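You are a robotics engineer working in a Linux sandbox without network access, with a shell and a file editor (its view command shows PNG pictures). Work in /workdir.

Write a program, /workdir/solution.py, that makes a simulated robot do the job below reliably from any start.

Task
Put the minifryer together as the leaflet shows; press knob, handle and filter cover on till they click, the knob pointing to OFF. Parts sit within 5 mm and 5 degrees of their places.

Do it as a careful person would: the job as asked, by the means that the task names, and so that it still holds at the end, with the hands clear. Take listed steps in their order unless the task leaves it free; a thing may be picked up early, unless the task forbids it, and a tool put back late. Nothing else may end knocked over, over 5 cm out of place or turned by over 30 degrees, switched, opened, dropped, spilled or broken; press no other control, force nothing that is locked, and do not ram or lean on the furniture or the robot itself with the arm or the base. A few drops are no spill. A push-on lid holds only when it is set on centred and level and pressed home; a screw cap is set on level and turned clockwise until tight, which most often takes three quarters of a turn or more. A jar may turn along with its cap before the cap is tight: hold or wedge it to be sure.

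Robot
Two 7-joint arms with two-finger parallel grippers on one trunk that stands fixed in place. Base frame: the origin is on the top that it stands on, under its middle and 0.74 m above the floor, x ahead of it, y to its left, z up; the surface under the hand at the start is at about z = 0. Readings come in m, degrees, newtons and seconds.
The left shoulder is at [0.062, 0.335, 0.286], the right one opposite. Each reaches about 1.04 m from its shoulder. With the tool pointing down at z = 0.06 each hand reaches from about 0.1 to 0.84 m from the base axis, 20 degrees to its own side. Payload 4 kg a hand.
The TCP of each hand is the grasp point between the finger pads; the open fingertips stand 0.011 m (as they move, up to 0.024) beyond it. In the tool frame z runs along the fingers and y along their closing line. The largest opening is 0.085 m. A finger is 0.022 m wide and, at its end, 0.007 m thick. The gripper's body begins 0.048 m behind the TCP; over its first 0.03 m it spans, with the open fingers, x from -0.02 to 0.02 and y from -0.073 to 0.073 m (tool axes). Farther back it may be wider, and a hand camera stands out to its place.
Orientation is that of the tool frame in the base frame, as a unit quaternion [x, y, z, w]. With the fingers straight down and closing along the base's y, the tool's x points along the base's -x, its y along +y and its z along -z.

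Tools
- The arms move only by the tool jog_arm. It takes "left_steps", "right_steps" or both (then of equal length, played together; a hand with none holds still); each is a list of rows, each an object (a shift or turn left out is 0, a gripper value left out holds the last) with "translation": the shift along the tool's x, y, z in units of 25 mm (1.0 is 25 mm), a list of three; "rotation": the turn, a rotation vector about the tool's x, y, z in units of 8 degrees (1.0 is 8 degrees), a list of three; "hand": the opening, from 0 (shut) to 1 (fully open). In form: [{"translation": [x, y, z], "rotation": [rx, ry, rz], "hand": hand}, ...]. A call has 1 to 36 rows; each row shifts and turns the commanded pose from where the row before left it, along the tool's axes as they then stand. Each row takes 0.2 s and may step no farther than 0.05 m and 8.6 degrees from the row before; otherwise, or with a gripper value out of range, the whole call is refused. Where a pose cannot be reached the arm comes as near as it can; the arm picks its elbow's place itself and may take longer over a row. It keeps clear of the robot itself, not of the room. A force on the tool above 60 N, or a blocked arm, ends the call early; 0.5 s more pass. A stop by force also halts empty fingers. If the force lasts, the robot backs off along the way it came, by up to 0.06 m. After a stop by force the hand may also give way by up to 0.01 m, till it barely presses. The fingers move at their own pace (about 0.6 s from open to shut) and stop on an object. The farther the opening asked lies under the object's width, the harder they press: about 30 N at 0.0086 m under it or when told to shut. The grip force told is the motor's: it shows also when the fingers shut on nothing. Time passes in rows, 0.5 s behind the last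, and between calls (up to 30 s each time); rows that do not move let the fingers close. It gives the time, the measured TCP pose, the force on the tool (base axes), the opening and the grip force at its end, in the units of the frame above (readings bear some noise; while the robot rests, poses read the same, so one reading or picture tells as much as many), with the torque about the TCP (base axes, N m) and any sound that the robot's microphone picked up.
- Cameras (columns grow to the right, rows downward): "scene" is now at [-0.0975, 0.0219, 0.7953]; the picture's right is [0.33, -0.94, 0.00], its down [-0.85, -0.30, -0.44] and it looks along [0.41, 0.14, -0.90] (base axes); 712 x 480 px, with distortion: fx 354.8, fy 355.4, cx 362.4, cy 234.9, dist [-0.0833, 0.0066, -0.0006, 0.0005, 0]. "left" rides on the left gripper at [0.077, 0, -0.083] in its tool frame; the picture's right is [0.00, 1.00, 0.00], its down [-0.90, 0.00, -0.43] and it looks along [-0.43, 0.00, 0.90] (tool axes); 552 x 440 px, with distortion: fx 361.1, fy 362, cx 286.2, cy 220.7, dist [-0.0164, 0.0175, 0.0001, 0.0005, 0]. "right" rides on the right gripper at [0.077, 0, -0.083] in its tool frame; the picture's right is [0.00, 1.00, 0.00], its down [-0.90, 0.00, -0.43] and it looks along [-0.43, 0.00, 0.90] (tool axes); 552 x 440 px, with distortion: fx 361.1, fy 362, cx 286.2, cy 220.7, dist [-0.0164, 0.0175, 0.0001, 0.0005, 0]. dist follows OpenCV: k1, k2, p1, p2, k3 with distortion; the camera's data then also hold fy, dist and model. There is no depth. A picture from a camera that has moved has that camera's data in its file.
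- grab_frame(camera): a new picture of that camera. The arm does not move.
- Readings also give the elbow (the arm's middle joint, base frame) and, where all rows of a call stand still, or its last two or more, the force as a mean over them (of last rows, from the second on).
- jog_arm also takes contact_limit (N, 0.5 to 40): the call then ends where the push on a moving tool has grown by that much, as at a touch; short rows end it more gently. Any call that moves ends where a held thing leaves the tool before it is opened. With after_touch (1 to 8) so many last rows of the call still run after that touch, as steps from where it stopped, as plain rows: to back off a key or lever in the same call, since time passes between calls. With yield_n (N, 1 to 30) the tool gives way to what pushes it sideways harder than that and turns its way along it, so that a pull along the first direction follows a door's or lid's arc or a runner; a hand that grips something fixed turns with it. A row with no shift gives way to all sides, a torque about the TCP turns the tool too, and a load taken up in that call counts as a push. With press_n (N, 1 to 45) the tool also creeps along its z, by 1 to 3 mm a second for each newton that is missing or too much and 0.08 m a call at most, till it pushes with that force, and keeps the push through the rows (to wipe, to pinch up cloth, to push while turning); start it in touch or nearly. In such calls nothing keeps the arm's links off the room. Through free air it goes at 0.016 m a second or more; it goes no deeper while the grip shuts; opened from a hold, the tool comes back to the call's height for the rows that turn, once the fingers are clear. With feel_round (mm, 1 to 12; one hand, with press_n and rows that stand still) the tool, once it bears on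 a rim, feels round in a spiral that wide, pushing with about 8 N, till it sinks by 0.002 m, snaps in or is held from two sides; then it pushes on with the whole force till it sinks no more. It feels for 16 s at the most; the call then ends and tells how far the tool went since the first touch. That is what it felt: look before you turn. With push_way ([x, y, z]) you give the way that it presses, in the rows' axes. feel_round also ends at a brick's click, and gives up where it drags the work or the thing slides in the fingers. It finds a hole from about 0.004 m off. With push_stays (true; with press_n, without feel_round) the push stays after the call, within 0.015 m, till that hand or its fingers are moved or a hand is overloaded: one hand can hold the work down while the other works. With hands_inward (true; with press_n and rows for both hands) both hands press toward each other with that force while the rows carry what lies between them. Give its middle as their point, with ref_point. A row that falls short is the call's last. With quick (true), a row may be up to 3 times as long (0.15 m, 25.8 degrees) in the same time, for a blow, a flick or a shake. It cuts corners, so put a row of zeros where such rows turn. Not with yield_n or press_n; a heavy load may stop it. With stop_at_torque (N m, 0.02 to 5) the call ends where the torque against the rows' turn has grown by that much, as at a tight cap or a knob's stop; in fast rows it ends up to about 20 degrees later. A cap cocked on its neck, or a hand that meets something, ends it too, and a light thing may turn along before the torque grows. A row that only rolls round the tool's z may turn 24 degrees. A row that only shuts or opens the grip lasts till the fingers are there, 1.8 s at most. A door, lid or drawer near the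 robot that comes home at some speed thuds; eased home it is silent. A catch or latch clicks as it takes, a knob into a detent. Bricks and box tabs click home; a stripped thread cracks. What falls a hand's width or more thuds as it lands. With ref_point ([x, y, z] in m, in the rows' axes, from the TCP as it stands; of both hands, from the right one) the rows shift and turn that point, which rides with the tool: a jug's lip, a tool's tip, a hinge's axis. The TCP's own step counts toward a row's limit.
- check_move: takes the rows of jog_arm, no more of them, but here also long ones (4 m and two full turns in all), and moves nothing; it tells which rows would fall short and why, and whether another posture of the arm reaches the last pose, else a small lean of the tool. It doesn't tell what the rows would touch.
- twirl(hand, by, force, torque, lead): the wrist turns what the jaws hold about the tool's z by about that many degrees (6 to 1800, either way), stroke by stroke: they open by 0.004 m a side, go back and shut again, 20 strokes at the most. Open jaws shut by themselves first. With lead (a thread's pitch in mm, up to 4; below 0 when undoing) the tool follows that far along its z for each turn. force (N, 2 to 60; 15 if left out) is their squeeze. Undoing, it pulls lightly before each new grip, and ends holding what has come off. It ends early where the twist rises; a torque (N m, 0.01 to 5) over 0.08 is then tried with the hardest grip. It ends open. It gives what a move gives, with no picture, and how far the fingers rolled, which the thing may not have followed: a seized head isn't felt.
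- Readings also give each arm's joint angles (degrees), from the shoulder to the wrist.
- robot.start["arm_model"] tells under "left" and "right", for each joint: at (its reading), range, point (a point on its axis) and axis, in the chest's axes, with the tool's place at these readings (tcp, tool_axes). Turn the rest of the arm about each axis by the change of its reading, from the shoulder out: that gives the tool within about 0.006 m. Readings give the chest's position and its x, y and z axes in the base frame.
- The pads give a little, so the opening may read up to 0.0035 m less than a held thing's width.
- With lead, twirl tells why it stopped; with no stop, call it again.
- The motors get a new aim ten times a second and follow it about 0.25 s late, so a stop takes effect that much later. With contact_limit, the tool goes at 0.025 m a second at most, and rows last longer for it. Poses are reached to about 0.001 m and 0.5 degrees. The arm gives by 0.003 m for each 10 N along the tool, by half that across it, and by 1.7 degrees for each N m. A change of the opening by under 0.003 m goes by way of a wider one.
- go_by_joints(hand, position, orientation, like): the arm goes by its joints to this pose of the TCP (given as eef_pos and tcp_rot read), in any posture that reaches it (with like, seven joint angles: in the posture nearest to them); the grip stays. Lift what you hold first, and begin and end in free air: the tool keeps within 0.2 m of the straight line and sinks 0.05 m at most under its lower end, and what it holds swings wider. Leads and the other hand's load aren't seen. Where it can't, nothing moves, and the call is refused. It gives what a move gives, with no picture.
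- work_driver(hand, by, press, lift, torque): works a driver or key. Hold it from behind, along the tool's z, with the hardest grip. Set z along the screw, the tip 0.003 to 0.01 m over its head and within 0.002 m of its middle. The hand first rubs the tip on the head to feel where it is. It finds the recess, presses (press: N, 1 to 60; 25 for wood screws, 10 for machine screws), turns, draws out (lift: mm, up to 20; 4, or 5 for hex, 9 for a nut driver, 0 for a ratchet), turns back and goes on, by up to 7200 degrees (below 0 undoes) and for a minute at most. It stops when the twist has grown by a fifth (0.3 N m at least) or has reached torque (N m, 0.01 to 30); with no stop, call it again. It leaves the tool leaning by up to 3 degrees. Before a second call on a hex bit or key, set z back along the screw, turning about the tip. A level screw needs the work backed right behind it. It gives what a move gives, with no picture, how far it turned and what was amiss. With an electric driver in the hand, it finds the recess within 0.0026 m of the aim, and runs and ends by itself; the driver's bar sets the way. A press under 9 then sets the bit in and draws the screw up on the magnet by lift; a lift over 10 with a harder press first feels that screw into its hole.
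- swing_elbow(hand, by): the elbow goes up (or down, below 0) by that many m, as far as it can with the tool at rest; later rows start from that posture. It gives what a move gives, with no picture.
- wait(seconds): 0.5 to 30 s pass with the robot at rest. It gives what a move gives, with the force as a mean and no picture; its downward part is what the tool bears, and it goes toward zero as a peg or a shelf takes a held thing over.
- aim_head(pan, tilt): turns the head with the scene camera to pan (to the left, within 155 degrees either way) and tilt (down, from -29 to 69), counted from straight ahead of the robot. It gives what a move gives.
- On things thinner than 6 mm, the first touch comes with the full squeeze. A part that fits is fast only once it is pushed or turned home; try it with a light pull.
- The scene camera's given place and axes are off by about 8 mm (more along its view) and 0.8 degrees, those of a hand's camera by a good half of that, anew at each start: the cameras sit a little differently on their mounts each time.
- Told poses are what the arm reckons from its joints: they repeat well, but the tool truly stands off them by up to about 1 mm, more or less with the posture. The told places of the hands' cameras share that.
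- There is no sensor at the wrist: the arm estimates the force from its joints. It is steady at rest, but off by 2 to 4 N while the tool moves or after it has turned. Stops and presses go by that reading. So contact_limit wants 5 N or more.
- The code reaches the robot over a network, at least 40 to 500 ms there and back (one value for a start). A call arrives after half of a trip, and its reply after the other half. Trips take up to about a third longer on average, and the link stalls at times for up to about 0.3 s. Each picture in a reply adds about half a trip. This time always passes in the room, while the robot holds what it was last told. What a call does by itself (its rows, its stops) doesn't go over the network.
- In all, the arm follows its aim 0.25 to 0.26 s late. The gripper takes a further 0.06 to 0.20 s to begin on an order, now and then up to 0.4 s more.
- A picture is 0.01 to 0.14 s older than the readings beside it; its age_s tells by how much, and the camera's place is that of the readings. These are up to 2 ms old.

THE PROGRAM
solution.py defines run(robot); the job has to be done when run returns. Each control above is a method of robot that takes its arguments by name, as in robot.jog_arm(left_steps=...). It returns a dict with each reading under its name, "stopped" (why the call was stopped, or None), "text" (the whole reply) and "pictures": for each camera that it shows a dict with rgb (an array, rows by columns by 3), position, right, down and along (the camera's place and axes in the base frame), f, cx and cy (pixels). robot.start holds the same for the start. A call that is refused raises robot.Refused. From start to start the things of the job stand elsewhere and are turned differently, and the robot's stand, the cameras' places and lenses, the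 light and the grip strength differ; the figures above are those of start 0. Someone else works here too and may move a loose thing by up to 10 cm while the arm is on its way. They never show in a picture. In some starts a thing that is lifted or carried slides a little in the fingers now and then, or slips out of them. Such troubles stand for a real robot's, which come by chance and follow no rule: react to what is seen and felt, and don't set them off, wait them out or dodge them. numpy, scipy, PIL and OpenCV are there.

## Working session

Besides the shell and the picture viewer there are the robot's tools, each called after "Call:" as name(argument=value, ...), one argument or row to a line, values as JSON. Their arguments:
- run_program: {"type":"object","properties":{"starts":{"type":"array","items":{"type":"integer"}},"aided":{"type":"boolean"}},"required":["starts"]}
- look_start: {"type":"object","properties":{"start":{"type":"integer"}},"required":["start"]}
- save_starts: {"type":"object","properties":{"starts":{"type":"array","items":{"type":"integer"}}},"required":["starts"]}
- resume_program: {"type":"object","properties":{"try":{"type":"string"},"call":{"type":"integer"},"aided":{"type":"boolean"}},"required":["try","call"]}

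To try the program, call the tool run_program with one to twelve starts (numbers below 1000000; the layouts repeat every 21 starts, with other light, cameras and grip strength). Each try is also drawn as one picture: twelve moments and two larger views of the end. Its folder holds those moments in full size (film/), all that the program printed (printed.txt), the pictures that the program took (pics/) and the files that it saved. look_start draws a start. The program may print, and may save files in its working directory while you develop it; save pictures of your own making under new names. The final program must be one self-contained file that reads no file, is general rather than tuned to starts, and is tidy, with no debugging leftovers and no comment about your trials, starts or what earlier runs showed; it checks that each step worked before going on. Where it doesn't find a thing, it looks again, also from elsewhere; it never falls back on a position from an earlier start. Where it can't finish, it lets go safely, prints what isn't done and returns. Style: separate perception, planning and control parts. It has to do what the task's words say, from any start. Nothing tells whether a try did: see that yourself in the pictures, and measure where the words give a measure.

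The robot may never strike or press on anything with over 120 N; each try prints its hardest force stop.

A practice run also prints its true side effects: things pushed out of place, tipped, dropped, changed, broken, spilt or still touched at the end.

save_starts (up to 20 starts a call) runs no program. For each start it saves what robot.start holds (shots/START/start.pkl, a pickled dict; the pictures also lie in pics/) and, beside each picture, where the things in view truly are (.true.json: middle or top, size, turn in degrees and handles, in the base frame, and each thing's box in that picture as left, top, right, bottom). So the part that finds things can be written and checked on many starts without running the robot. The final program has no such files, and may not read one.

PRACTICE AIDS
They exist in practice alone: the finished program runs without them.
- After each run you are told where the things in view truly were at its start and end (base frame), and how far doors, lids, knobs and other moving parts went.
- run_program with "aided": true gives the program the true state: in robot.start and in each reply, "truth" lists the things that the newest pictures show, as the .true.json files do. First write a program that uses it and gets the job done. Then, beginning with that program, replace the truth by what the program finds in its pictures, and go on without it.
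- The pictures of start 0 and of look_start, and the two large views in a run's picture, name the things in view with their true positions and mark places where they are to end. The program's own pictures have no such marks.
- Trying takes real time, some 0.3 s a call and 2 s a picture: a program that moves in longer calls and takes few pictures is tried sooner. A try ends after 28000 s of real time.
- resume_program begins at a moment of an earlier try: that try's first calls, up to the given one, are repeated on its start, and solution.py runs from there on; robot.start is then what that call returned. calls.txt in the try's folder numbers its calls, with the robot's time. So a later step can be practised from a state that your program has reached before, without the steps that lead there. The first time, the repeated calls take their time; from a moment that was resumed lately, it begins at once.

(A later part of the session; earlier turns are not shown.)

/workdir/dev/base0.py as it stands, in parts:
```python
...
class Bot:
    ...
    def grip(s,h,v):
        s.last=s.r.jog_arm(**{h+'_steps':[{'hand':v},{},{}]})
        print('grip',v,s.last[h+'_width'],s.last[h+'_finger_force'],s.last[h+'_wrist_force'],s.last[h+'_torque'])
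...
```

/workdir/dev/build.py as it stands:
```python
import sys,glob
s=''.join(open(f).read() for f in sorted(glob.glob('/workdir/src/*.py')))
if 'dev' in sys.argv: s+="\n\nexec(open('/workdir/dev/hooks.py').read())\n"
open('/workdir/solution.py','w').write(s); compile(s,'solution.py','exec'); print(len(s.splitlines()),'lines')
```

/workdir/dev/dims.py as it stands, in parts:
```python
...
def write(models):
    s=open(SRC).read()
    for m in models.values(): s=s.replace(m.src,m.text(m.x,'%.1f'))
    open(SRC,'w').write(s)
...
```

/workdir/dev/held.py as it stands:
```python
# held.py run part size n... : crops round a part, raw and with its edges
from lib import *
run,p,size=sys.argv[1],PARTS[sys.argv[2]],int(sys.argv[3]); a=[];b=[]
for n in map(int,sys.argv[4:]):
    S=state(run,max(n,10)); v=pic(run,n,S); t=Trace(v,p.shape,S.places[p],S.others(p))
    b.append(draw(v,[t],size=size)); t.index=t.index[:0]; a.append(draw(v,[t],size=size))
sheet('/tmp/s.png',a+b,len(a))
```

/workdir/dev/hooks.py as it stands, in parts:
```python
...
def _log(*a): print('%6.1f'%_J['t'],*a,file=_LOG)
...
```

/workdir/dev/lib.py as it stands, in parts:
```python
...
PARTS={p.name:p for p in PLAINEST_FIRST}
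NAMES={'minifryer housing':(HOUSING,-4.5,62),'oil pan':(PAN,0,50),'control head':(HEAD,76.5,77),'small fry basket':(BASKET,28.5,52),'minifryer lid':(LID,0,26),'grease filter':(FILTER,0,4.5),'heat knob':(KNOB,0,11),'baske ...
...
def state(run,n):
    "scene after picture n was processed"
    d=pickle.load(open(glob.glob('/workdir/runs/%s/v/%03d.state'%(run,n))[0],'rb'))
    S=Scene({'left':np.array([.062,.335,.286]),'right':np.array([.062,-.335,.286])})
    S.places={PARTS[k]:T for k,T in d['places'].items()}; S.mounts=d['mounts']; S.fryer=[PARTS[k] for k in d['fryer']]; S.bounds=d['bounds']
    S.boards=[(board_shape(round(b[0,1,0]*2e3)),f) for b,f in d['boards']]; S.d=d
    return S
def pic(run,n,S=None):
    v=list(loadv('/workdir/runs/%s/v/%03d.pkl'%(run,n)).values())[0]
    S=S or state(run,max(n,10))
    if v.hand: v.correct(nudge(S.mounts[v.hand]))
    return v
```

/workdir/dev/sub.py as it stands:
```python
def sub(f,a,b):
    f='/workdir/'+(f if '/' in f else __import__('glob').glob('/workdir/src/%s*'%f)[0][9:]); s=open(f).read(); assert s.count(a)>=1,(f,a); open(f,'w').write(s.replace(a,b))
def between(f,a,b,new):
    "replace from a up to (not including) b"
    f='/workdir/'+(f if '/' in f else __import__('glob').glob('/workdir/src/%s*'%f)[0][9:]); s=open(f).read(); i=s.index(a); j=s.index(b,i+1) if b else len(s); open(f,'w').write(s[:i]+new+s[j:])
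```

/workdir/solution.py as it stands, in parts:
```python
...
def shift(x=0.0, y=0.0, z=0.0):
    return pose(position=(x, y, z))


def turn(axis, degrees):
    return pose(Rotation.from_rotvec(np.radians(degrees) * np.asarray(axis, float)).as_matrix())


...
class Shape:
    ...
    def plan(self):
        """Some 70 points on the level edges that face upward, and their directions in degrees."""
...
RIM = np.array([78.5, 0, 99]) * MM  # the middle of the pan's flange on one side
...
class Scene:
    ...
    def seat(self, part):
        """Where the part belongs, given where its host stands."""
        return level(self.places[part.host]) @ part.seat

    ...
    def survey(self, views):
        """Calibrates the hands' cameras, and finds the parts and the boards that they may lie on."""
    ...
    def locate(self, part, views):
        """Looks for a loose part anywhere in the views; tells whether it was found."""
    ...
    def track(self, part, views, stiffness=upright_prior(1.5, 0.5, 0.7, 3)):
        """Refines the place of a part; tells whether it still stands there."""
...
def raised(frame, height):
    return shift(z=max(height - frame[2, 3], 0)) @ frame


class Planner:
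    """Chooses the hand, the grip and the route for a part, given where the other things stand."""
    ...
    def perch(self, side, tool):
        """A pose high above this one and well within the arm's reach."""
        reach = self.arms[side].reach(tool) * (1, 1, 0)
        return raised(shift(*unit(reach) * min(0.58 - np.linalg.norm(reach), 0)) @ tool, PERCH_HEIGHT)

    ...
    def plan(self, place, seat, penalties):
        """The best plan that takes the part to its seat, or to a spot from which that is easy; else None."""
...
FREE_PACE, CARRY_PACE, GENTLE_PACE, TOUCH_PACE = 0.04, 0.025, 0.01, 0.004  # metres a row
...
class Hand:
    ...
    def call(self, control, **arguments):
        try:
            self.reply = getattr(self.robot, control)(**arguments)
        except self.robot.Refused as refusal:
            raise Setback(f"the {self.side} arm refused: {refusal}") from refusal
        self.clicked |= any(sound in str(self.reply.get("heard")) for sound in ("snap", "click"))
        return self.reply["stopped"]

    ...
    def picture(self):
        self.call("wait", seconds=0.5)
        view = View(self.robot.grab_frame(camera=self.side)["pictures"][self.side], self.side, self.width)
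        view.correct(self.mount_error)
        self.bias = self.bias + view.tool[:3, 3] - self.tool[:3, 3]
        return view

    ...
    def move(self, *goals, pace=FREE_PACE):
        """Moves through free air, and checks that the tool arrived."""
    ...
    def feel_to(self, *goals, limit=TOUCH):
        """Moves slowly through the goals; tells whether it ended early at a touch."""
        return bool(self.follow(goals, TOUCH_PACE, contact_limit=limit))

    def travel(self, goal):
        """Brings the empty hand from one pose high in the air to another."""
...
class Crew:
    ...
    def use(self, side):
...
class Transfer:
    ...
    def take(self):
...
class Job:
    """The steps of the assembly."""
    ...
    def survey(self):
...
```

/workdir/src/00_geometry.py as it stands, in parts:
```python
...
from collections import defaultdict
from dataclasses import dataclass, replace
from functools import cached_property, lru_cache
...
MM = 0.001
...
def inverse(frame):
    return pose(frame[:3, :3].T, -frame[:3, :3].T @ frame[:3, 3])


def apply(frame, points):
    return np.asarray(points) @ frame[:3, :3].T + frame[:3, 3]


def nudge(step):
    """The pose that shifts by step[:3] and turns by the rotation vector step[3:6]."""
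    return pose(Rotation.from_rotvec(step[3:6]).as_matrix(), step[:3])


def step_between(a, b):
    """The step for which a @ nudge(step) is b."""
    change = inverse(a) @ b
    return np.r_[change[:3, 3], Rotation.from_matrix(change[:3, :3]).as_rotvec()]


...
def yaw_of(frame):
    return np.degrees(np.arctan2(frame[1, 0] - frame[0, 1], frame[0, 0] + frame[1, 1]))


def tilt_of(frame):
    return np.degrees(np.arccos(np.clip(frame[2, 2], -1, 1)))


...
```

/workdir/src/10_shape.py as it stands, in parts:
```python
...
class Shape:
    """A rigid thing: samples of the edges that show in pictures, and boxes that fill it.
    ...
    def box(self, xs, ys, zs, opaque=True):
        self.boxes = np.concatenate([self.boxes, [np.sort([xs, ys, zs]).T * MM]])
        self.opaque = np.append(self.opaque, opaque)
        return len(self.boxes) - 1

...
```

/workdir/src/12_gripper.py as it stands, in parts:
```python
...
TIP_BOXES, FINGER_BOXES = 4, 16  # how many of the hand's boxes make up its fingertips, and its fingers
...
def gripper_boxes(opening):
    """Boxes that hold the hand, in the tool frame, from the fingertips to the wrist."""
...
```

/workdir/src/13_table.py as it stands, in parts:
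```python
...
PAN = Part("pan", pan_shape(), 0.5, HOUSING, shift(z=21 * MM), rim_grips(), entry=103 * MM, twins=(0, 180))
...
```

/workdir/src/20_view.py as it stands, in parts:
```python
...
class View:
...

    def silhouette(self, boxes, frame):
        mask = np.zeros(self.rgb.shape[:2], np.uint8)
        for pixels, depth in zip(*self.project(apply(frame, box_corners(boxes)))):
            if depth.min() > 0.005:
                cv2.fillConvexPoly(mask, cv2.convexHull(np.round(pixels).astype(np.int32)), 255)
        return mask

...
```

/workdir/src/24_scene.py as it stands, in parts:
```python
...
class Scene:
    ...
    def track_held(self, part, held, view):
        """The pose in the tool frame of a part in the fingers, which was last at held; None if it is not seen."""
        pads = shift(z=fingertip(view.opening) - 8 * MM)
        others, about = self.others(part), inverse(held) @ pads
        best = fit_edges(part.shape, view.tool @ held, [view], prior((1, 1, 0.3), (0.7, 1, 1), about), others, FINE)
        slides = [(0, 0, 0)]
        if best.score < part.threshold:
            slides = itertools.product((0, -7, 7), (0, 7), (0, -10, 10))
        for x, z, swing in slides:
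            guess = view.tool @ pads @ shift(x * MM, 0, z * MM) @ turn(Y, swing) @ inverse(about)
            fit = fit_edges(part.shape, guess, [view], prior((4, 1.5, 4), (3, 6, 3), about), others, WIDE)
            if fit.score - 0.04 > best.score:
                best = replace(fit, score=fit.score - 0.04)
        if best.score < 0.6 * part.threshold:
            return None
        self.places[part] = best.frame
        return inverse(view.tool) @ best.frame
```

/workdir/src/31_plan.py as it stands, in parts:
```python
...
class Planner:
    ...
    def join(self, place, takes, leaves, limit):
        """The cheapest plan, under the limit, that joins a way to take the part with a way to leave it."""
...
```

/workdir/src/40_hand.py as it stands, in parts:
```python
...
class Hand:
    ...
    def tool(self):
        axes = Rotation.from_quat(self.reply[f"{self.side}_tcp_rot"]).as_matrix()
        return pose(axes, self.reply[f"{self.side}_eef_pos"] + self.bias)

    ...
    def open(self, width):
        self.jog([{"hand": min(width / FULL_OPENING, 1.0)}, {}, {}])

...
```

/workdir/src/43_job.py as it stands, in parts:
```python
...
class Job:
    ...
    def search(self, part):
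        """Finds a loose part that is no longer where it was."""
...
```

View /tmp/s.png

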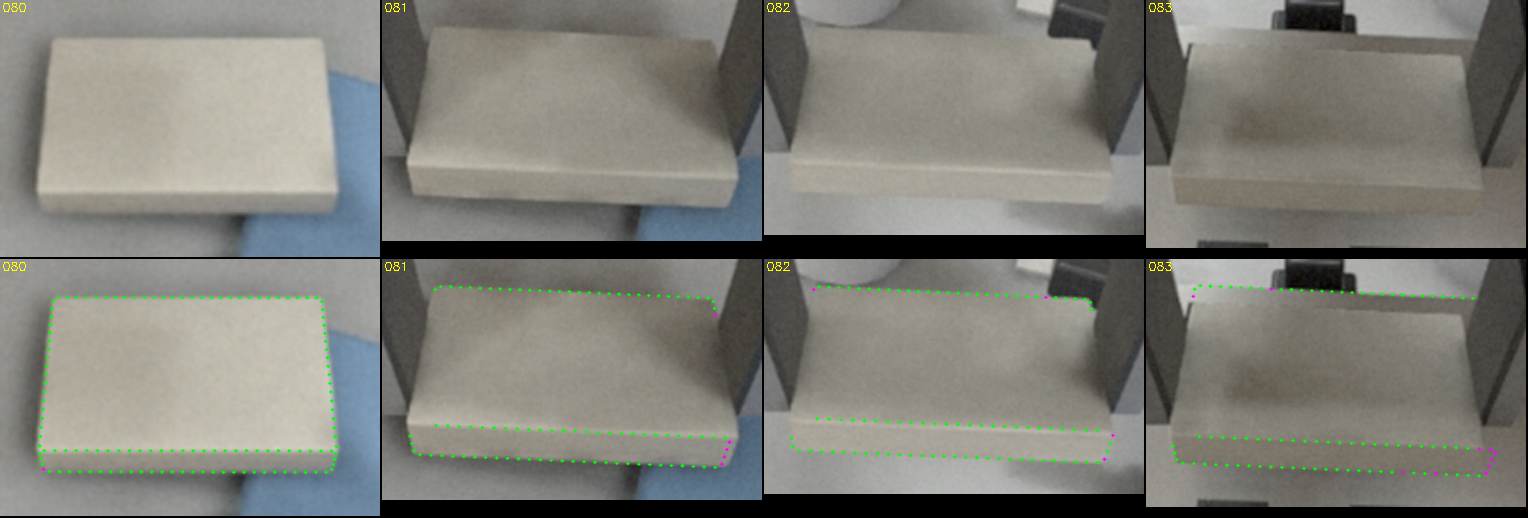

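```bash
cd /workdir/dev; cat > t_held.py <<'EOF'
# replays in-hand tracking of runs; prints worst errors per sequence
from lib import *
def cerr(p,T,v):
    for t in v.d['truth']:
        if t['name'] in NAMES and NAMES[t['name']][0] is p:
            _,y,z=NAMES[t['name']]; per=360/len(p.twins)
            return np.r_[v.tool[:3,:3].T@(apply(T,np.array([0,-y,z])*MM)-t['centre'])*1e3,(yaw_of(T)-t['yaw']+per/2)%per-per/2,tilt_of(T)-t['tilt']]
res={}
for d in sorted(sum((glob.glob('/workdir/runs/'+a) for a in sys.argv[1].split(',')),[])):
    run=d.split('/')[-1]; last=None
    for m in re.finditer(r'v(\d+) held ([a-z ]+) \d',open(d+'/log.txt').read()):
        n,p=int(m[1]),PARTS[m[2]]
        if len(sys.argv)>2 and p.name not in sys.argv[2:]: continue
        S=state(run,n); v=pic(run,n,S)
        if p not in S.places: continue
        if last!=(n-1,p) or p is PAN and k==0: k=k+1 if last==(n-1,p) else 0; held=nudge(step_between(v.tool,S.places[p]))
        last=(n,p); h=S.track_held(p,held,v)
        if h is None: print('LOST',run,n,p.name); continue
        held=h; e=cerr(p,v.tool@h,v)
        if e is not None:
            res.setdefault(p.name,[]).append(e)
            if abs(e).max()>3 or len(sys.argv)>2: print(run,n,p.name,e.round(1))
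for k,e in res.items(): e=np.array(e); print('%-13s'%k,len(e),'mean',e.mean(0).round(1),'rms',np.sqrt((e**2).mean(0)).round(1))
EOF
python t_held.py '018*' 2>&1 | tail -22 | cut -c1-200
python - <<'EOF'
from sub import *
sub('20','''    def silhouette(self''','''    def unmasked(self):
        """This view with nothing masked out, and the fingers as a (shape, pose) pair that may hide things."""
        view, fingers = copy(self), Shape(0)
        view.free = cv2.erode(np.full_like(self.free, 255), np.ones((7, 7), np.uint8), borderValue=0)
        for corners in gripper_boxes(self.opening + 3 * MM)[:FINGER_BOXES]:
            fingers.box(*corners.T / MM)
        return view, (fingers, self.tool)

    def silhouette(self''')
sub('00','from dataclasses','from copy import copy\nfrom dataclasses')
sub('24','''        others, about = self.others(part), inverse(held) @ pads
''','''        view, fingers = view.unmasked()
        others, about = self.others(part) + [fingers], inverse(held) @ pads
''')
EOF
echo; python t_held.py '018*' 2>&1 | tail -22| cut -c1-200
```

```text
018_start63 83 filter [ 1.6 -0.9 -5.4 -0.9  6.4]
018_start64 14 pan [-3.2 -0.2  0.7  0.2  0.3]
018_start64 15 pan [-3.8  0.4  0.7  0.  -0.5]
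018_start64 16 pan [-3.7  0.   1.5  0.5 -2. ]
018_start64 17 pan [-3.3  0.8  0.9  0.1 -1. ]
pan           15 mean [-1.2  0.3  0.4  0.1 -0.1] rms [1.9 0.6 1.2 0.4 0.8]
control head  24 mean [ 0.1 -0.5  0.1 -0.  -0.2] rms [0.7 0.9 0.9 0.3 0.6]
knob          16 mean [-0.2  0.3 -0.6 -0.2 -0.3] rms [0.7 0.6 0.7 0.3 0.5]
basket        16 mean [ 0.6  0.7 -0.6 -0.1 -0.1] rms [0.9 0.8 1.1 0.4 1.3]
handle        18 mean [-0.9 -0.4 -0.6 -0.2 -0.1] rms [1.3 1.1 1.  0.4 1. ]
lid           13 mean [-0.   0.6 -0.1 -0.2 -0.1] rms [0.3 0.7 0.5 0.3 0.3]
filter        3 mean [-0.  -0.1 -1.4 -1.   3. ] rms [1.4 0.6 3.4 1.1 3.9]

018_start64 13 pan [-3.1 -0.6  0.8  0.3  0.9]
018_start64 14 pan [-3.3 -0.2  0.8  0.1  0.4]
018_start64 15 pan [-3.8  0.4  0.8 -0.  -0.4]
018_start64 16 pan [-3.7  0.   1.5  0.5 -2. ]
018_start64 17 pan [-3.3  0.8  1.   0.  -1. ]
pan           15 mean [-1.4  0.6  0.4  0.1 -0.1] rms [2.  0.8 0.8 0.3 0.7]
control head  24 mean [-0.  -0.4  0.1 -0.  -0.3] rms [0.7 0.9 0.9 0.3 0.6]
knob          16 mean [-0.4  0.4 -0.4  0.  -0.3] rms [0.7 0.6 0.6 0.5 0.6]
basket        16 mean [ 0.4  0.6 -0.5 -0.  -0. ] rms [0.8 0.8 1.1 0.3 1.3]
handle        18 mean [-0.9 -0.4 -0.6 -0.2 -0.1] rms [1.3 1.1 0.9 0.4 0.6]
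lid           13 mean [-0.   0.6 -0.1 -0.2 -0.1] rms [0.3 0.7 0.5 0.3 0.3]
filter        3 mean [-0.7  0.2  0.5 -0.3  0.8] rms [0.7 0.3 0.5 0.3 0.9]
```

```bash
cd /workdir; python dev/build.py dev
```

```text
1728 lines
```

Call:
run_program(
  starts=[66,67,68,69,70,71,72,73],
  aided=true,
)

```text
start 66: the program ran to its end; ended at 672 s after 380 calls; force stops 0; side effects: none; picture: runs/019_start66/film.png
truly, at the start (base frame, m): minifryer housing middle [0.4, 0.234, 0.062], turned -90.0 degrees; oil pan middle [0.184, 0.552, 0.057], turned -146.0 degrees; control head middle [0.438, -0.285, 0.086], turned 143.0 degrees; small fry basket middle [0.46, 0.493, 0.06], turned -180.0 degrees; minifryer lid middle [0.424, -0.052, 0.034], turned -93.0 degrees; grease filter middle [0.241, -0.062, 0.013], turned 107.0 degrees; heat knob middle [0.264, -0.147, 0.019], turned -88.0 degrees; basket handle middle [0.187, 0.384, 0.016], turned 118.0 degrees; filter cover middle [0.179, 0.129, 0.007], turned 142.0 degrees; blue prep board middle [0.35, -0.118, 0.004], turned -93.0 degrees; minifryer leaflet middle [0.649, 0.207, 0.133], turned -90.0 degrees
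truly, at the end (base frame, m): minifryer housing middle [0.4, 0.234, 0.062], turned -90.0 degrees; oil pan middle [0.396, 0.236, 0.071], turned -91.0 degrees; control head middle [0.435, 0.233, 0.106], turned -90.0 degrees; small fry basket middle [0.364, 0.235, 0.087], turned -90.0 degrees; minifryer lid middle [0.396, 0.234, 0.14], turned -90.0 degrees; grease filter middle [0.448, 0.233, 0.145], turned 89.0 degrees; heat knob middle [0.511, 0.233, 0.186], turned -90.0 degrees; basket handle middle [0.248, 0.234, 0.136], turned -89.0 degrees; filter cover middle [0.448, 0.234, 0.147], turned 90.0 degrees

start 67: the program ran to its end; ended at 876 s after 446 calls; force stops 0; side effects: none; picture: runs/019_start67/film.png
truly, at the start (base frame, m): minifryer housing middle [0.195, 0.13, 0.062], turned 86.0 degrees; oil pan middle [0.2, 0.507, 0.058], turned 97.0 degrees; control head middle [0.461, -0.311, 0.085], turned -78.0 degrees; small fry basket middle [0.384, 0.371, 0.06], turned -177.0 degrees; minifryer lid middle [0.435, -0.101, 0.034], turned -90.0 degrees; grease filter middle [0.191, -0.218, 0.011], turned 98.0 degrees; heat knob middle [0.266, -0.245, 0.019], turned 160.0 degrees; basket handle middle [0.394, 0.141, 0.009], turned 178.0 degrees; filter cover middle [0.232, -0.071, 0.015], turned -36.0 degrees; minifryer leaflet middle [0.648, 0.125, 0.133], turned -89.0 degrees; blue prep board middle [0.365, -0.171, 0.004], turned -90.0 degrees
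truly, at the end (base frame, m): minifryer housing middle [0.195, 0.124, 0.062], turned 85.0 degrees; oil pan middle [0.2, 0.123, 0.071], turned -95.0 degrees; control head middle [0.162, 0.127, 0.105], turned 85.0 degrees; small fry basket middle [0.235, 0.124, 0.086], turned 84.0 degrees; minifryer lid middle [0.199, 0.124, 0.14], turned 85.0 degrees; heat knob middle [0.087, 0.134, 0.187], turned 86.0 degrees; basket handle middle [0.351, 0.113, 0.136], turned 84.0 degrees; filter cover middle [0.147, 0.128, 0.147], turned 85.0 degrees
Trying again: the filter is not where it was

start 68: the program ran to its end; ended at 634 s after 279 calls; force stops 0; side effects: none; picture: runs/019_start68/film.png
truly, at the start (base frame, m): minifryer housing middle [0.311, 0.213, 0.062], turned -94.0 degrees; oil pan middle [0.203, 0.561, 0.058], turned 78.0 degrees; control head middle [0.497, -0.24, 0.085], turned -32.0 degrees; small fry basket middle [0.454, 0.575, 0.06], turned 50.0 degrees; minifryer lid middle [0.435, -0.001, 0.034], turned -90.0 degrees; grease filter middle [0.215, 0.03, 0.013], turned 34.0 degrees; heat knob middle [0.169, -0.3, 0.011], turned 152.0 degrees; basket handle middle [0.187, 0.419, 0.016], turned 108.0 degrees; filter cover middle [0.163, -0.182, 0.011], turned 161.0 degrees; blue prep board middle [0.365, -0.071, 0.004], turned -90.0 degrees; minifryer leaflet middle [0.645, 0.234, 0.133], turned -90.0 degrees
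truly, at the end (base frame, m): minifryer housing middle [0.311, 0.214, 0.062], turned -94.0 degrees; oil pan middle [0.307, 0.214, 0.071], turned 85.0 degrees; control head middle [0.344, 0.211, 0.105], turned -94.0 degrees; small fry basket middle [0.454, 0.575, 0.06], turned 50.0 degrees; minifryer lid middle [0.435, -0.001, 0.034], turned -90.0 degrees; grease filter middle [0.215, 0.03, 0.013], turned 34.0 degrees; heat knob middle [0.29, -0.39, 0.011], turned 0.0 degrees; basket handle middle [0.187, 0.419, 0.016], turned 108.0 degrees; filter cover middle [0.163, -0.182, 0.011], turned 161.0 degrees; blue prep board middle [0.365, -0.071, 0.004], turned -90.0 degrees
Trying again: the left arm was stopped: stopped in row 21 (left hand): the held thing left the tool; the commanded pose is now the measured one
Trying again: the right arm was stopped: stopped in row 13 (right hand): the held thing left the tool; the commanded pose is now the measured one
Not done: the knob is not to be seen

start 69: the program ran to its end; ended at 719 s after 370 calls; force stops 0; side effects: none; picture: runs/019_start69/film.png
truly, at the start (base frame, m): minifryer housing middle [0.39, 0.231, 0.062], turned -96.0 degrees; oil pan middle [0.262, 0.681, 0.058], turned 96.0 degrees; control head middle [0.61, -0.216, 0.082], turned 101.0 degrees; small fry basket middle [0.437, 0.49, 0.06], turned 173.0 degrees; minifryer lid middle [0.435, -0.001, 0.034], turned -90.0 degrees; grease filter middle [0.112, 0.043, 0.005], turned -66.0 degrees; heat knob middle [0.31, -0.019, 0.019], turned -25.0 degrees; basket handle middle [0.226, 0.466, 0.017], turned -173.0 degrees; filter cover middle [0.319, -0.189, 0.015], turned 149.0 degrees; minifryer leaflet middle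 [0.653, 0.218, 0.133], turned -90.0 degrees; blue prep board middle [0.365, -0.071, 0.004], turned -90.0 degrees
truly, at the end (base frame, m): minifryer housing middle [0.39, 0.231, 0.062], turned -96.0 degrees; oil pan middle [0.386, 0.232, 0.071], turned -96.0 degrees; control head middle [0.423, 0.228, 0.105], turned -96.0 degrees; small fry basket middle [0.352, 0.235, 0.086], turned -96.0 degrees; minifryer lid middle [0.386, 0.231, 0.14], turned -96.0 degrees; heat knob middle [0.498, 0.22, 0.187], turned -97.0 degrees; basket handle middle [0.237, 0.247, 0.136], turned -96.0 degrees; filter cover middle [0.438, 0.225, 0.147], turned -96.0 degrees

start 70: the program ran to its end; ended at 194 s after 78 calls; force stops 1, the hardest at 61 N; side effects: none; picture: runs/019_start70/film.png
truly, at the start (base frame, m): minifryer housing middle [0.392, 0.118, 0.062], turned -95.0 degrees; oil pan middle [0.239, 0.54, 0.058], turned 109.0 degrees; control head middle [0.489, -0.317, 0.085], turned 12.0 degrees; small fry basket middle [0.447, 0.386, 0.06], turned -176.0 degrees; minifryer lid middle [0.435, -0.101, 0.034], turned -90.0 degrees; grease filter middle [0.29, -0.041, 0.013], turned 164.0 degrees; heat knob middle [0.355, -0.331, 0.019], turned 97.0 degrees; basket handle middle [0.202, 0.34, 0.017], turned 168.0 degrees; filter cover middle [0.159, 0.043, 0.007], turned 163.0 degrees; minifryer leaflet middle [0.65, 0.145, 0.133], turned -90.0 degrees; blue prep board middle [0.365, -0.171, 0.004], turned -90.0 degrees
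truly, at the end (base frame, m): minifryer housing middle [0.392, 0.118, 0.062], turned -95.0 degrees; oil pan middle [0.07, 0.643, 0.05], turned 98.0 degrees; control head middle [0.489, -0.317, 0.085], turned 12.0 degrees; small fry basket middle [0.447, 0.386, 0.06], turned -176.0 degrees; minifryer lid middle [0.435, -0.101, 0.034], turned -90.0 degrees; grease filter middle [0.29, -0.041, 0.013], turned 164.0 degrees; heat knob middle [0.355, -0.331, 0.019], turned 97.0 degrees; basket handle middle [0.202, 0.34, 0.017], turned 168.0 degrees; filter cover middle [0.159, 0.043, 0.007], turned 163.0 degrees
Trying again: the left arm was stopped: stopped in row 15 (left hand): the held thing left the tool; the commanded pose is now the measured one
Trying again: the left arm was stopped: stopped in row 1 (left hand): the held thing left the tool; the commanded pose is now the measured one
Not done: the left arm was stopped: stopped in row 4 (left hand): the force on the tool passed its limit at 61 N (the readings are from after the stop); the commanded pose is now the measured one

start 71: the program ran to its end; ended at 833 s after 482 calls; force stops 0; side effects: none; picture: runs/019_start71/film.png
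truly, at the start (base frame, m): minifryer housing middle [0.387, 0.25, 0.062], turned -86.0 degrees; oil pan middle [0.28, 0.578, 0.058], turned -92.0 degrees; control head middle [0.507, -0.207, 0.085], turned 89.0 degrees; small fry basket middle [0.443, 0.487, 0.06], turned 178.0 degrees; minifryer lid middle [0.435, -0.001, 0.034], turned -90.0 degrees; grease filter middle [0.297, 0.088, 0.013], turned -94.0 degrees; heat knob middle [0.389, -0.306, 0.011], turned 58.0 degrees; basket handle middle [0.257, 0.4, 0.017], turned -103.0 degrees; filter cover middle [0.289, -0.15, 0.015], turned -129.0 degrees; minifryer leaflet middle [0.645, 0.234, 0.133], turned -90.0 degrees; blue prep board middle [0.365, -0.071, 0.004], turned -90.0 degrees
truly, at the end (base frame, m): minifryer housing middle [0.387, 0.251, 0.062], turned -86.0 degrees; oil pan middle [0.382, 0.251, 0.071], turned 93.0 degrees; control head middle [0.42, 0.253, 0.105], turned -87.0 degrees; small fry basket middle [0.35, 0.248, 0.087], turned -87.0 degrees; minifryer lid middle [0.382, 0.25, 0.14], turned -87.0 degrees; heat knob middle [0.495, 0.258, 0.187], turned -86.0 degrees; basket handle middle [0.234, 0.242, 0.136], turned -87.0 degrees; filter cover middle [0.434, 0.253, 0.147], turned -87.0 degrees
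Trying again: the fryer is not where it was
Trying again: the basket is not where it was
Trying again: the left arm was stopped: stopped in row 18 (left hand): the held thing left the tool; the commanded pose is now the measured one

start 72: the program ran to its end; ended at 0 s after 1 calls; force stops 0; side effects: none; picture: runs/019_start72/film.png
truly, at the start (base frame, m): minifryer housing middle [0.385, 0.242, 0.062], turned -87.0 degrees; oil pan middle [0.224, 0.658, 0.058], turned -47.0 degrees; control head middle [0.429, -0.219, 0.085], turned 55.0 degrees; small fry basket middle [0.442, 0.498, 0.06], turned -177.0 degrees; minifryer lid middle [0.403, 0.008, 0.034], turned -88.0 degrees; grease filter middle [0.232, 0.087, 0.013], turned 48.0 degrees; heat knob middle [0.183, -0.173, 0.019], turned -93.0 degrees; basket handle middle [0.209, 0.35, 0.015], turned -2.0 degrees; filter cover middle [0.138, -0.088, 0.011], turned -79.0 degrees; blue prep board middle [0.336, -0.064, 0.004], turned -88.0 degrees; minifryer leaflet middle [0.643, 0.266, 0.133], turned -90.0 degrees
truly, at the end (base frame, m): minifryer housing middle [0.385, 0.242, 0.062], turned -87.0 degrees; oil pan middle [0.224, 0.658, 0.058], turned -47.0 degrees; control head middle [0.429, -0.219, 0.085], turned 55.0 degrees; small fry basket middle [0.442, 0.498, 0.06], turned -177.0 degrees; minifryer lid middle [0.403, 0.008, 0.034], turned -88.0 degrees; grease filter middle [0.232, 0.087, 0.013], turned 48.0 degrees; heat knob middle [0.183, -0.173, 0.019], turned -93.0 degrees; basket handle middle [0.209, 0.35, 0.015], turned -2.0 degrees; filter cover middle [0.138, -0.088, 0.011], turned -79.0 degrees; blue prep board middle [0.336, -0.064, 0.004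], turned -88.0 degrees; minifryer leaflet middle [0.643, 0.266, 0.133], turned -90.0 degrees
Not done: the right arm refused: it found no way there; nothing moved

start 73: the program ran to its end; ended at 693 s after 397 calls; force stops 0; side effects: none; picture: runs/019_start73/film.png
truly, at the start (base frame, m): minifryer housing middle [0.385, -0.164, 0.062], turned -97.0 degrees; oil pan middle [0.27, 0.191, 0.058], turned -89.0 degrees; control head middle [0.406, -0.569, 0.085], turned 86.0 degrees; small fry basket middle [0.469, 0.195, 0.06], turned 159.0 degrees; minifryer lid middle [0.435, -0.401, 0.034], turned -90.0 degrees; grease filter middle [0.186, -0.259, 0.005], turned -177.0 degrees; heat knob middle [0.117, -0.667, 0.011], turned 107.0 degrees; basket handle middle [0.384, 0.008, 0.017], turned 33.0 degrees; filter cover middle [0.222, -0.409, 0.015], turned 138.0 degrees; minifryer leaflet middle [0.645, -0.166, 0.133], turned -90.0 degrees; blue prep board middle [0.365, -0.471, 0.004], turned -90.0 degrees; white prep board middle [0.341, 0.137, 0.004], turned -89.0 degrees
truly, at the end (base frame, m): minifryer housing middle [0.382, -0.159, 0.062], turned -97.0 degrees; oil pan middle [0.379, -0.159, 0.071], turned 83.0 degrees; control head middle [0.415, -0.162, 0.105], turned -97.0 degrees; small fry basket middle [0.347, -0.155, 0.087], turned -97.0 degrees; minifryer lid middle [0.379, -0.157, 0.14], turned -97.0 degrees; grease filter middle [0.43, -0.164, 0.145], turned -97.0 degrees; heat knob middle [0.489, -0.171, 0.187], turned -98.0 degrees; basket handle middle [0.232, -0.141, 0.136], turned -97.0 degrees; filter cover middle [0.43, -0.164, 0.147], turned -97.0 degrees
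```

```bash
cd /workdir; grep -h "END" runs/019_start*/log.txt | sed 's/TRUE//g; s/yaw //g; s/ tilt//g; s/control //; s/filter cover/cov/'| cut -c1-260; sed -n '/PLAN pan/,$p' runs/019_start70/log.txt | cut -c1-140;  sed -n '/PLAN knob/,$p' runs/019_start68/log.txt | grep -v "track_fryer\|'hand': [1-9]" | cut -c1-130
```

```text
 671.8 END real 862 s pan (-2 1 -0 -1 0) head (1 3 1 0 0) knob (1 2 1 0 0) basket (-1 2 -0 0 0) handle (-1 1 1 1 0) lid (0 1 0 0 0) filter (1 1 0 -1 0) cov (0 1 0 -0 0)
 875.3 END real 1015 s pan (-1 -1 -0 -0 0) head (0 1 0 0 1) knob (1 -0 2 1 1) basket (4 -2 -1 -1 0) handle (3 -3 1 -1 0) lid (0 1 0 0 0) filter (-1 -0 1 -0 0) cov (-0 1 1 0 0)
 634.1 END real 757 s pan (0 1 -0 -1 0) head (1 1 0 0 1) knob (604 -87 -174 94 180) basket (-387 103 -27 144 0) handle (-182 -55 -119 -158 8) lid (206 143 -106 4 0) filter (190 -130 -131 -52 0) cov (405 -168 -135 75 6)
 719.0 END real 883 s pan (-1 0 -0 0 0) head (-0 1 -0 0 1) knob (-0 0 2 -1 1) basket (-0 -1 -1 0 0) handle (0 -0 1 0 0) lid (0 1 0 0 0) filter (2 1 0 -0 0) cov (1 1 0 0 0)
 194.4 END real 295 s pan (-495 -362 -21 13 0) head (352 4 -20 107 0) knob (451 -106 -166 -168 0) basket (-244 45 -27 -81 0) handle (-168 -96 -119 -97 0) lid (214 66 -106 5 0) filter (167 -135 -132 79 0) cov (95 -273 -140 78 0)
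 833.4 END real 953 s pan (-0 -0 -0 -1 0) head (2 1 0 -1 1) knob (1 -0 2 0 1) basket (1 0 0 -1 0) handle (-1 0 1 -1 0) lid (1 -1 0 -1 0) filter (0 1 1 -1 0) cov (1 -0 1 -1 0)
   0.0 END real 0 s
 693.2 END real 853 s pan (0 2 -0 -0 0) head (-1 1 0 0 1) knob (-1 -1 2 -1 1) basket (0 2 -0 0 0) handle (0 2 1 0 0) lid (-2 1 0 0 0) filter (-1 1 1 0 0) cov (-1 1 1 0 0)
  88.5 PLAN pan left grip 2 lean 0 cost 1.8 seat
 130.1   v11 track pan True 0.90/1.0 (0.2 0.3 0.8 | -0.1 -0.0 -0.1) err(-0.0 -0.5 0.2 yaw -0.0 tilt 0.2/0)
 133.4     #38 l jog_arm {'hand': 35} z 215.0 w 35.2 F [1.7, 0.5, 0.2] G 0.1  
 135.6   v12 track pan True 0.84/0.5 (-0.1 -0.7 0.6 | -0.5 0.1 0.1) err(0.2 -0.4 0.8 yaw 0.1 tilt 0.3/0)
 140.2     #42 l jog_arm {'contact_limit': 8} z 103.7 w 35.2 F [-1.0, -0.8, -0.7] G 0.2  
 141.3   v13 track pan True 0.72/0.3 (-0.9 -2.0 -0.4 | -1.1 0.6 -0.0) err(1.3 -0.4 0.4 yaw 0.1 tilt 1.6/0)
 143.2     #45 l jog_arm {'hand': 0} z 105.0 w 11.2 F [0.1, -0.6, -0.2] G 32.1  
 146.8     #46 l jog_arm {} z 239.1 w 0.0 F [0.4, -1.0, -0.9] G 24.6  STOP stopped in row 15 (left hand): the held thing left the tool; the 
 146.8 SETBACK the left arm was stopped: stopped in row 15 (left hand): the held thing left the tool; the commanded pose is now the measured
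 148.5     #47 l jog_arm {'hand': 35} z 237.9 w 34.8 F [0.5, -0.2, -1.6] G 0.1  
 151.3     #49 l jog_arm {'hand': 85} z 237.8 w 85.0 F [0.2, -0.4, -1.2] G 0.1  
 158.6   v15 locate pan True 0.91/1.9 0.91/1.9 0.91/1.9  err(0.2 0.1 0.3 yaw 0.1 tilt 2.8/3)
 158.6   v15 track_fryer housing True 0.00/0.0 (0.0 0.0 0.0 | 0.0 0.0 0.0) err(-0.5 -0.6 0.4 yaw -0.3 tilt 0.4/0)
 158.6 PLAN pan left grip 20 lean 0 cost 1.9 seat
 165.2   v16 track pan True 0.80/1.0 (-0.4 0.8 0.4 | 0.7 0.2 0.2) err(0.1 0.4 0.6 yaw 0.3 tilt 2.2/3)
 169.1     #61 l jog_arm {'hand': 35} z 215.3 w 35.2 F [-0.4, -1.6, -0.6] G 0.0  
 171.3   v17 track pan True 0.69/0.5 (0.3 -0.8 -0.0 | -0.5 -0.2 -0.2) err(-0.1 0.0 0.6 yaw 0.1 tilt 2.7/3)
 175.9     #65 l jog_arm {'contact_limit': 8} z 97.9 w 35.2 F [-2.6, 1.5, -1.2] G 0.0  
 177.1   v18 track pan True 0.70/0.2 (0.5 -0.3 -0.2 | -0.3 -0.2 -0.0) err(0.1 -0.2 0.4 yaw 0.1 tilt 3.0/3)
 178.8     #68 l jog_arm {'hand': 0} z 98.9 w 11.2 F [-0.1, -0.6, -0.8] G 31.8  
 184.0     #69 l jog_arm {} z 319.9 w 0.0 F [-0.2, -0.8, -3.3] G 24.8 HEARD thud 
 184.9     #70 l jog_arm {} z 319.9 w 0.0 F [-0.5, -0.6, -2.0] G 24.5  STOP stopped in row 1 (left hand): the held thing left the tool; the 
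 184.9 SETBACK the left arm was stopped: stopped in row 1 (left hand): the held thing left the tool; the commanded pose is now the measured 
 186.5     #71 l jog_arm {'hand': 35} z 319.9 w 34.8 F [-0.9, -0.1, -2.1] G 0.1  
 189.2     #73 l jog_arm {'hand': 85} z 319.9 w 85.0 F [-0.5, 0.2, -1.5] G 0.0  
 194.4     #78 l jog_arm {} z 355.6 w 84.8 F [1.9, -2.3, -1.2] G 0.1  STOP stopped in row 4 (left hand): the force on the tool passed its li
 194.4 SETBACK the left arm was stopped: stopped in row 4 (left hand): the force on the tool passed its limit at 61 N (the readings are from
 194.4 END real 295 s pan TRUE(-495 -362 -21 yaw 13 tilt 0) control head TRUE(352 4 -20 yaw 107 tilt 0) knob TRUE(451 -106 -166 yaw -168 til
 315.0 PLAN knob right grip 2 lean 30 cost 8.1 RELAY
 328.1   v40 track knob True 0.83/0.6 (0.4 -0.8 0.0 | 0.0 0.0 -0.6) err(2.0 -0.3 -0.1 yaw 0.4 tilt 0.0/0)
 334.4   v41 track knob True 0.80/1.0 (-0.1 0.4 -0.4 | 0.0 0.1 0.2) err(1.9 -0.7 -0.5 yaw 0.6 tilt 0.2/0)
 339.1     #166 r jog_arm {'contact_limit': 8} z 38.0 w 24.4 F [-1.7, 1.1, 0.1] G 0.1  
 340.2   v42 track knob True 0.87/0.9 (1.2 -0.1 -0.3 | 0.0 -0.1 -0.1) err(0.9 -0.0 -0.8 yaw 0.5 tilt 0.1/0)
 341.9     #169 r jog_arm {'hand': 0} z 39.2 w 12.0 F [-1.4, 1.7, 0.3] G 29.6  
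 347.9   v43 held knob 0.76/0.8 0.75/0.9 (0.3 -1.0 0.1 | -0.8 -0.1 0.2) w 12.0 err(0.3 0.1 -0.8 yaw 0.6 tilt 0.8/1)
 351.9     #173 r jog_arm {} z 244.5 w 0.0 F [-2.0, 0.2, -0.9] G 22.2 HEARD thud STOP stopped in row 13 (right hand): the held thi
 351.9 SETBACK the right arm was stopped: stopped in row 13 (right hand): the held thing left the tool; the commanded pose is now 
 362.7   v45 locate knob False 0.05/2.0 0.05/2.0 0.04/2.0  
 449.9   v55 locate knob False 0.14/3.9 0.14/3.8 0.14/3.8  
 538.6   v65 locate knob False 0.15/5.7 0.15/5.8 0.15/5.8  
 634.1   v75 locate knob False 0.18/10.7 0.18/10.5 0.17/10.6  
 634.1 SETBACK the knob is not to be seen
 634.1 END real 757 s pan TRUE(0 1 -0 yaw -1 tilt 0) control head TRUE(1 1 0 yaw 0 tilt 1) knob TRUE(604 -87 -174 yaw 94 tilt 180)
```

```bash
cd /workdir; cat > dev/ev.py <<'EOF'
# ev.py runglob : compact event list per start
import sys,glob,re
for f in sorted(glob.glob('/workdir/runs/%s/log.txt'%sys.argv[1])):
    out=[]
    for l in open(f):
        t=l[:6].strip()
        if m:=re.search(r'PLAN (.*) (l|r)\w+ grip (\S+) lean (\S+) cost (\S+) (\w+)',l): out.append('| %s %s%s/%s c%s%s'%(m[1].split()[-1],m[2].upper(),m[3],m[4],m[5],'' if m[6]=='seat' else ' '+m[6]))
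        elif 'PLAN' in l: out.append('| '+l[12:].strip())
        elif m:=re.search(r'v(\d+) held .*?\((.*?)\|(.*?)\)',l):
            a=[abs(float(x)) for x in (m[2]+m[3]).split()]
            if max(a)>2.5: out.append('v%s slid %.0f/%.0f'%(m[1],max(a[:3]),max(a[3:])))
        elif 'SETBACK' in l: out.append('%s !%s!'%(t,'SLIP' if 'left the tool' in l else l[15:75].strip()))
        elif 'feel_round' in l: out.append('feel'+('+' if 'snap' in l else ''))
        elif 'Error' in l: out.append(l.strip()[:100])
        elif 'END' in l:
            v=[[abs(float(x)) for x in re.findall(r'-?\d+',s)] for s in re.findall(r'TRUE\((.*?)\)',l)]
            if v: out.append('=> worst %.1f mm %d deg'%(max((a[0]**2+a[1]**2+a[2]**2)**.5 for a in v),max(max(a[3:]) for a in v)))
    print(f.split('/')[-2][9:],' '.join(out))
EOF
python dev/ev.py '019*'; grep -h -B3 "fryer is not" runs/019_start71/log.txt | cut -c1-150;  grep -h "locate" runs/019_start{68,71}/log.txt | grep -v "v10 " | head -6 | cut -c1-120; grep -h "DONE pan" runs/019*/log.txt | cut -c17-90 | tr '\n' ';'
```

```text
66 | pan L0/18 c0.9 | head R7/20 c2.7 feel | knob L16/0 c0.1 | basket L16/0 c0.1 v47 slid 3/1 | handle L24/30 c7.9 RELAY | handle L15/10 c0.5 | lid L5/0 c0.1 | filter L5/0 c0.1 | cover R17/10 c1.5 => worst 3.3 mm 1 deg
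67 | pan L2/0 c4.1 v14 slid 7/3 | head R16/0 c0.2 v34 slid 6/0 | knob L5/0 c0.1 | basket L5/0 c0.2 v59 slid 5/2 feel | handle R8/30 c3.8 | lid L16/0 c0.2 | filter L16/0 c0.1 715.6 !the filter is not where it was! | filter L5/0 c0.2 | cover L16/0 c0.3 feel+ => worst 4.6 mm 1 deg
68 | pan L19/9 c1.8 149.8 !SLIP! | pan L20/0 c2.1 v19 slid 5/1 | head R15/10 c0.5 | knob R2/30 c8.1 RELAY 351.9 !SLIP! 634.1 !the knob is not to be seen! => worst 634.6 mm 180 deg
69 | pan L19/9 c1.8 | head R7/20 c1.6 | knob L16/0 c0.1 | basket L16/0 c0.1 | handle R7/20 c3.9 | lid L5/0 c0.1 | filter R4/10 c0.5 | cover L5/0 c0.2 feel+ => worst 2.2 mm 1 deg
70 | pan L2/0 c1.8 146.8 !SLIP! | pan L20/0 c1.9 184.9 !SLIP! 194.4 !the left arm was stopped: stopped in row 4 (left hand): the! => worst 613.6 mm 168 deg
71 | pan L2/0 c2.0 v14 slid 7/4 v15 slid 14/9 v16 slid 5/3 167.8 !the fryer is not where it was! | pan L20/0 c2.3 v25 slid 7/4 v26 slid 6/2 v27 slid 4/2 | head L15/10 c1.3 | knob R14/20 c1.6 v48 slid 11/5 v49 slid 11/4 | basket L16/0 c0.1 445.4 !the basket is not where it was! | basket L15/10 c0.5 v64 slid 5/3 | handle L37/10 c6.2 RELAY | handle L15/10 c0.6 | lid L5/0 c0.1 | filter L4/10 c2.0 v98 slid 1/3 v99 slid 1/4 | cover L16/0 c0.1 762.9 !SLIP! | cover L5/0 c0.2 feel+ => worst 2.2 mm 1 deg
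72 0.0 !the right arm refused: it found no way there; nothing moved!
73 | pan L18/18 c1.2 v18 slid 8/1 v19 slid 7/4 feel | head R5/0 c0.2 v35 slid 6/0 | knob R4/10 c0.6 | basket L16/0 c0.1 | handle L5/0 c0.2 | lid R5/0 c0.1 | filter L17/10 c0.5 | cover R13/30 c3.6 => worst 2.4 mm 1 deg
 165.3     #63 l jog_arm {'contact_limit': 8} z 214.3 w 10.7 F [0.3, 0.5, -2.8] G 33.9  STOP stopped in row 6 (left hand): the force on the tool chang
 167.8   v19 held pan 0.72/0.3 0.75/0.4 (0.5 0.1 -0.7 | 0.2 -0.3 0.3) w 10.7 err(1.1 -9.0 8.4 yaw 0.0 tilt 0.0/9)
 167.8   v19 track_fryer housing False 0.33/0.3 0.33/0.3 0.33/0.3 (0.0 0.0 0.0 | 0.0 0.0 0.0) err(1.9 3.5 0.7 yaw -2.2 tilt 0.2/0)
 167.8 SETBACK the fryer is not where it was
 160.5   v15 locate pan True 0.90/1.9 0.90/1.9 0.90/1.9  err(-0.8 -0.6 0.1 yaw 0.3 tilt 5.0/5)
 362.7   v45 locate knob False 0.05/2.0 0.05/2.0 0.04/2.0  
 449.9   v55 locate knob False 0.14/3.9 0.14/3.8 0.14/3.8  
 538.6   v65 locate knob False 0.15/5.7 0.15/5.8 0.15/5.8  
 634.1   v75 locate knob False 0.18/10.7 0.18/10.5 0.17/10.6  
 191.4   v21 locate pan True 0.86/1.9 0.86/1.9 0.86/1.9  err(1.2 1.8 0.1 yaw 0.1 tilt 0.1/0)
(-1.3 -0.7 -0.6 | -0.1 0.0 -0.7) TRUE(-2 1 -0 yaw -1 tilt 0);(-2.6 -0.5 0.1 | 0.3 0.0 0.1) TRUE(-3 -1 -0 yaw -0 tilt 0);(-2.6 -1.7 -0.8 | 0.1 0.1 -0.1) TRUE(-2 -1 -0 yaw -0 tilt 0);(-2.1 0.4 -0.8 | 0.1 0.1 -0.1) TRUE(-2 1 -0 yaw -0 tilt 0);(-1.9 0.3 -0.5 | 0.0 -0.1 -0.3) TRUE(-2 0 -0 yaw -1 tilt 0);(0.2 0.1 -0.8 | 0.1 0.0 -0.4) TRUE(0 1 -0 yaw -1 tilt 0);(-2.1 0.8 -0.5 | 0.1 -0.0 -0.4) TRUE(-3 2 -0 yaw -1 tilt 0);(-0.6 0.4 -0.8 | 0.1 0.1 -0.7) TRUE(-1 1 -0 yaw -1 tilt 0);(-2.0 -0.5 -0.5 | 0.0 0.0 -0.4) TRUE(-2 -0 -0 yaw -1 tilt 0);(-0.5 -0.6 -0.6 | 0.1 0.1 -0.4) TRUE(-0 -0 -0 yaw -1 tilt 0);(-2.6 1.0 -0.5 | 0.0 0.0 -0.6) TRUE(-3 1 -0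 yaw -1 tilt 0);(0.3 0.9 -0.7 | 0.0 0.1 -0.5) TRUE(1 2 -0 yaw -1 tilt 0);
```

```bash
cd /workdir; cat > dev/build.py <<'EOF'
import sys,glob
s=''.join(open(f).read() for f in sorted(glob.glob('/workdir/src/*.py')))
if 'dev' in sys.argv: s+="\n\nexec(open('/workdir/dev/hooks.py').read())\n"
for a in sys.argv[2:]: s+="exec(open('/workdir/dev/%s').read())\n"%a
open('/workdir/solution.py','w').write(s); compile(s,'solution.py','exec'); print(len(s.splitlines()),'lines')
EOF
cat > dev/x_pan.py <<'EOF'
def _run(self):
    self.survey(); S=self.scene
    PAN.grips=[g for g in PAN.grips if g.cost<.2]
    pl=Planner(self.crew.arms,PAN,S); plan=pl.plan(S.places[PAN],S.seat(PAN),{}); h=self.crew.use(plan.side)
    out=np.sign(plan.grip.leave[0,3]); rim=turn(Z,90-90*out)@shift(*RIM); fing=inverse(rim)@plan.grip.leave
    h.travel(pl.perch(h.side,S.places[PAN]@plan.grip.take@shift(z=-.07)))
    def state(tag):
        h.picture(); c,yaw,tilt,_,_=_J['truth'][PAN]
        return '%s w %.1f tilt %d c %s'%(tag,h.width*1e3,tilt,((apply(inverse(h.tool),c)-c0)*1e3).round(0))
    for depth,slant in ((28,0),(35,15),(35,0),(39,10),(43,10),(48,8),(55,8),(43,0),(55,0),(28,18.5)):
        g=rim@turn(Y,slant)@shift(z=(28-depth)*MM)@fing; c0=apply(inverse(g),[0,0,.05])
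        try:
            h.move(S.places[PAN]@g@shift(z=-.09)); h.open(.035); v=h.picture()
            if not S.track(PAN,[v]): S.locate(PAN,[v])
            T=S.places[PAN]@g; h.feel_to(T@shift(z=-.07),T); h.open(0); a=[state('shut')]
            h.move(shift(z=.12)@T,pace=GENTLE_PACE); a.append(state('up'))
            h.move(*[shift(x,0,z)@T for x,z in ((0,.2),(.05,.12),(0,.2),(0,.1))],pace=CARRY_PACE); h.call('wait',seconds=4); a.append(state('later'))
            h.feel_to(T); h.open(.035); h.move(T@shift(z=-.09),pace=CARRY_PACE)
        except Setback as e:
            a.append(str(e)[25:90]); h.open(.06); h.move(raised(h.tool,.25))
        _log('X',depth,slant,' | '.join(a))
Job.run=_run
EOF
python dev/build.py dev x_pan.py
```

```text
1729 lines
```

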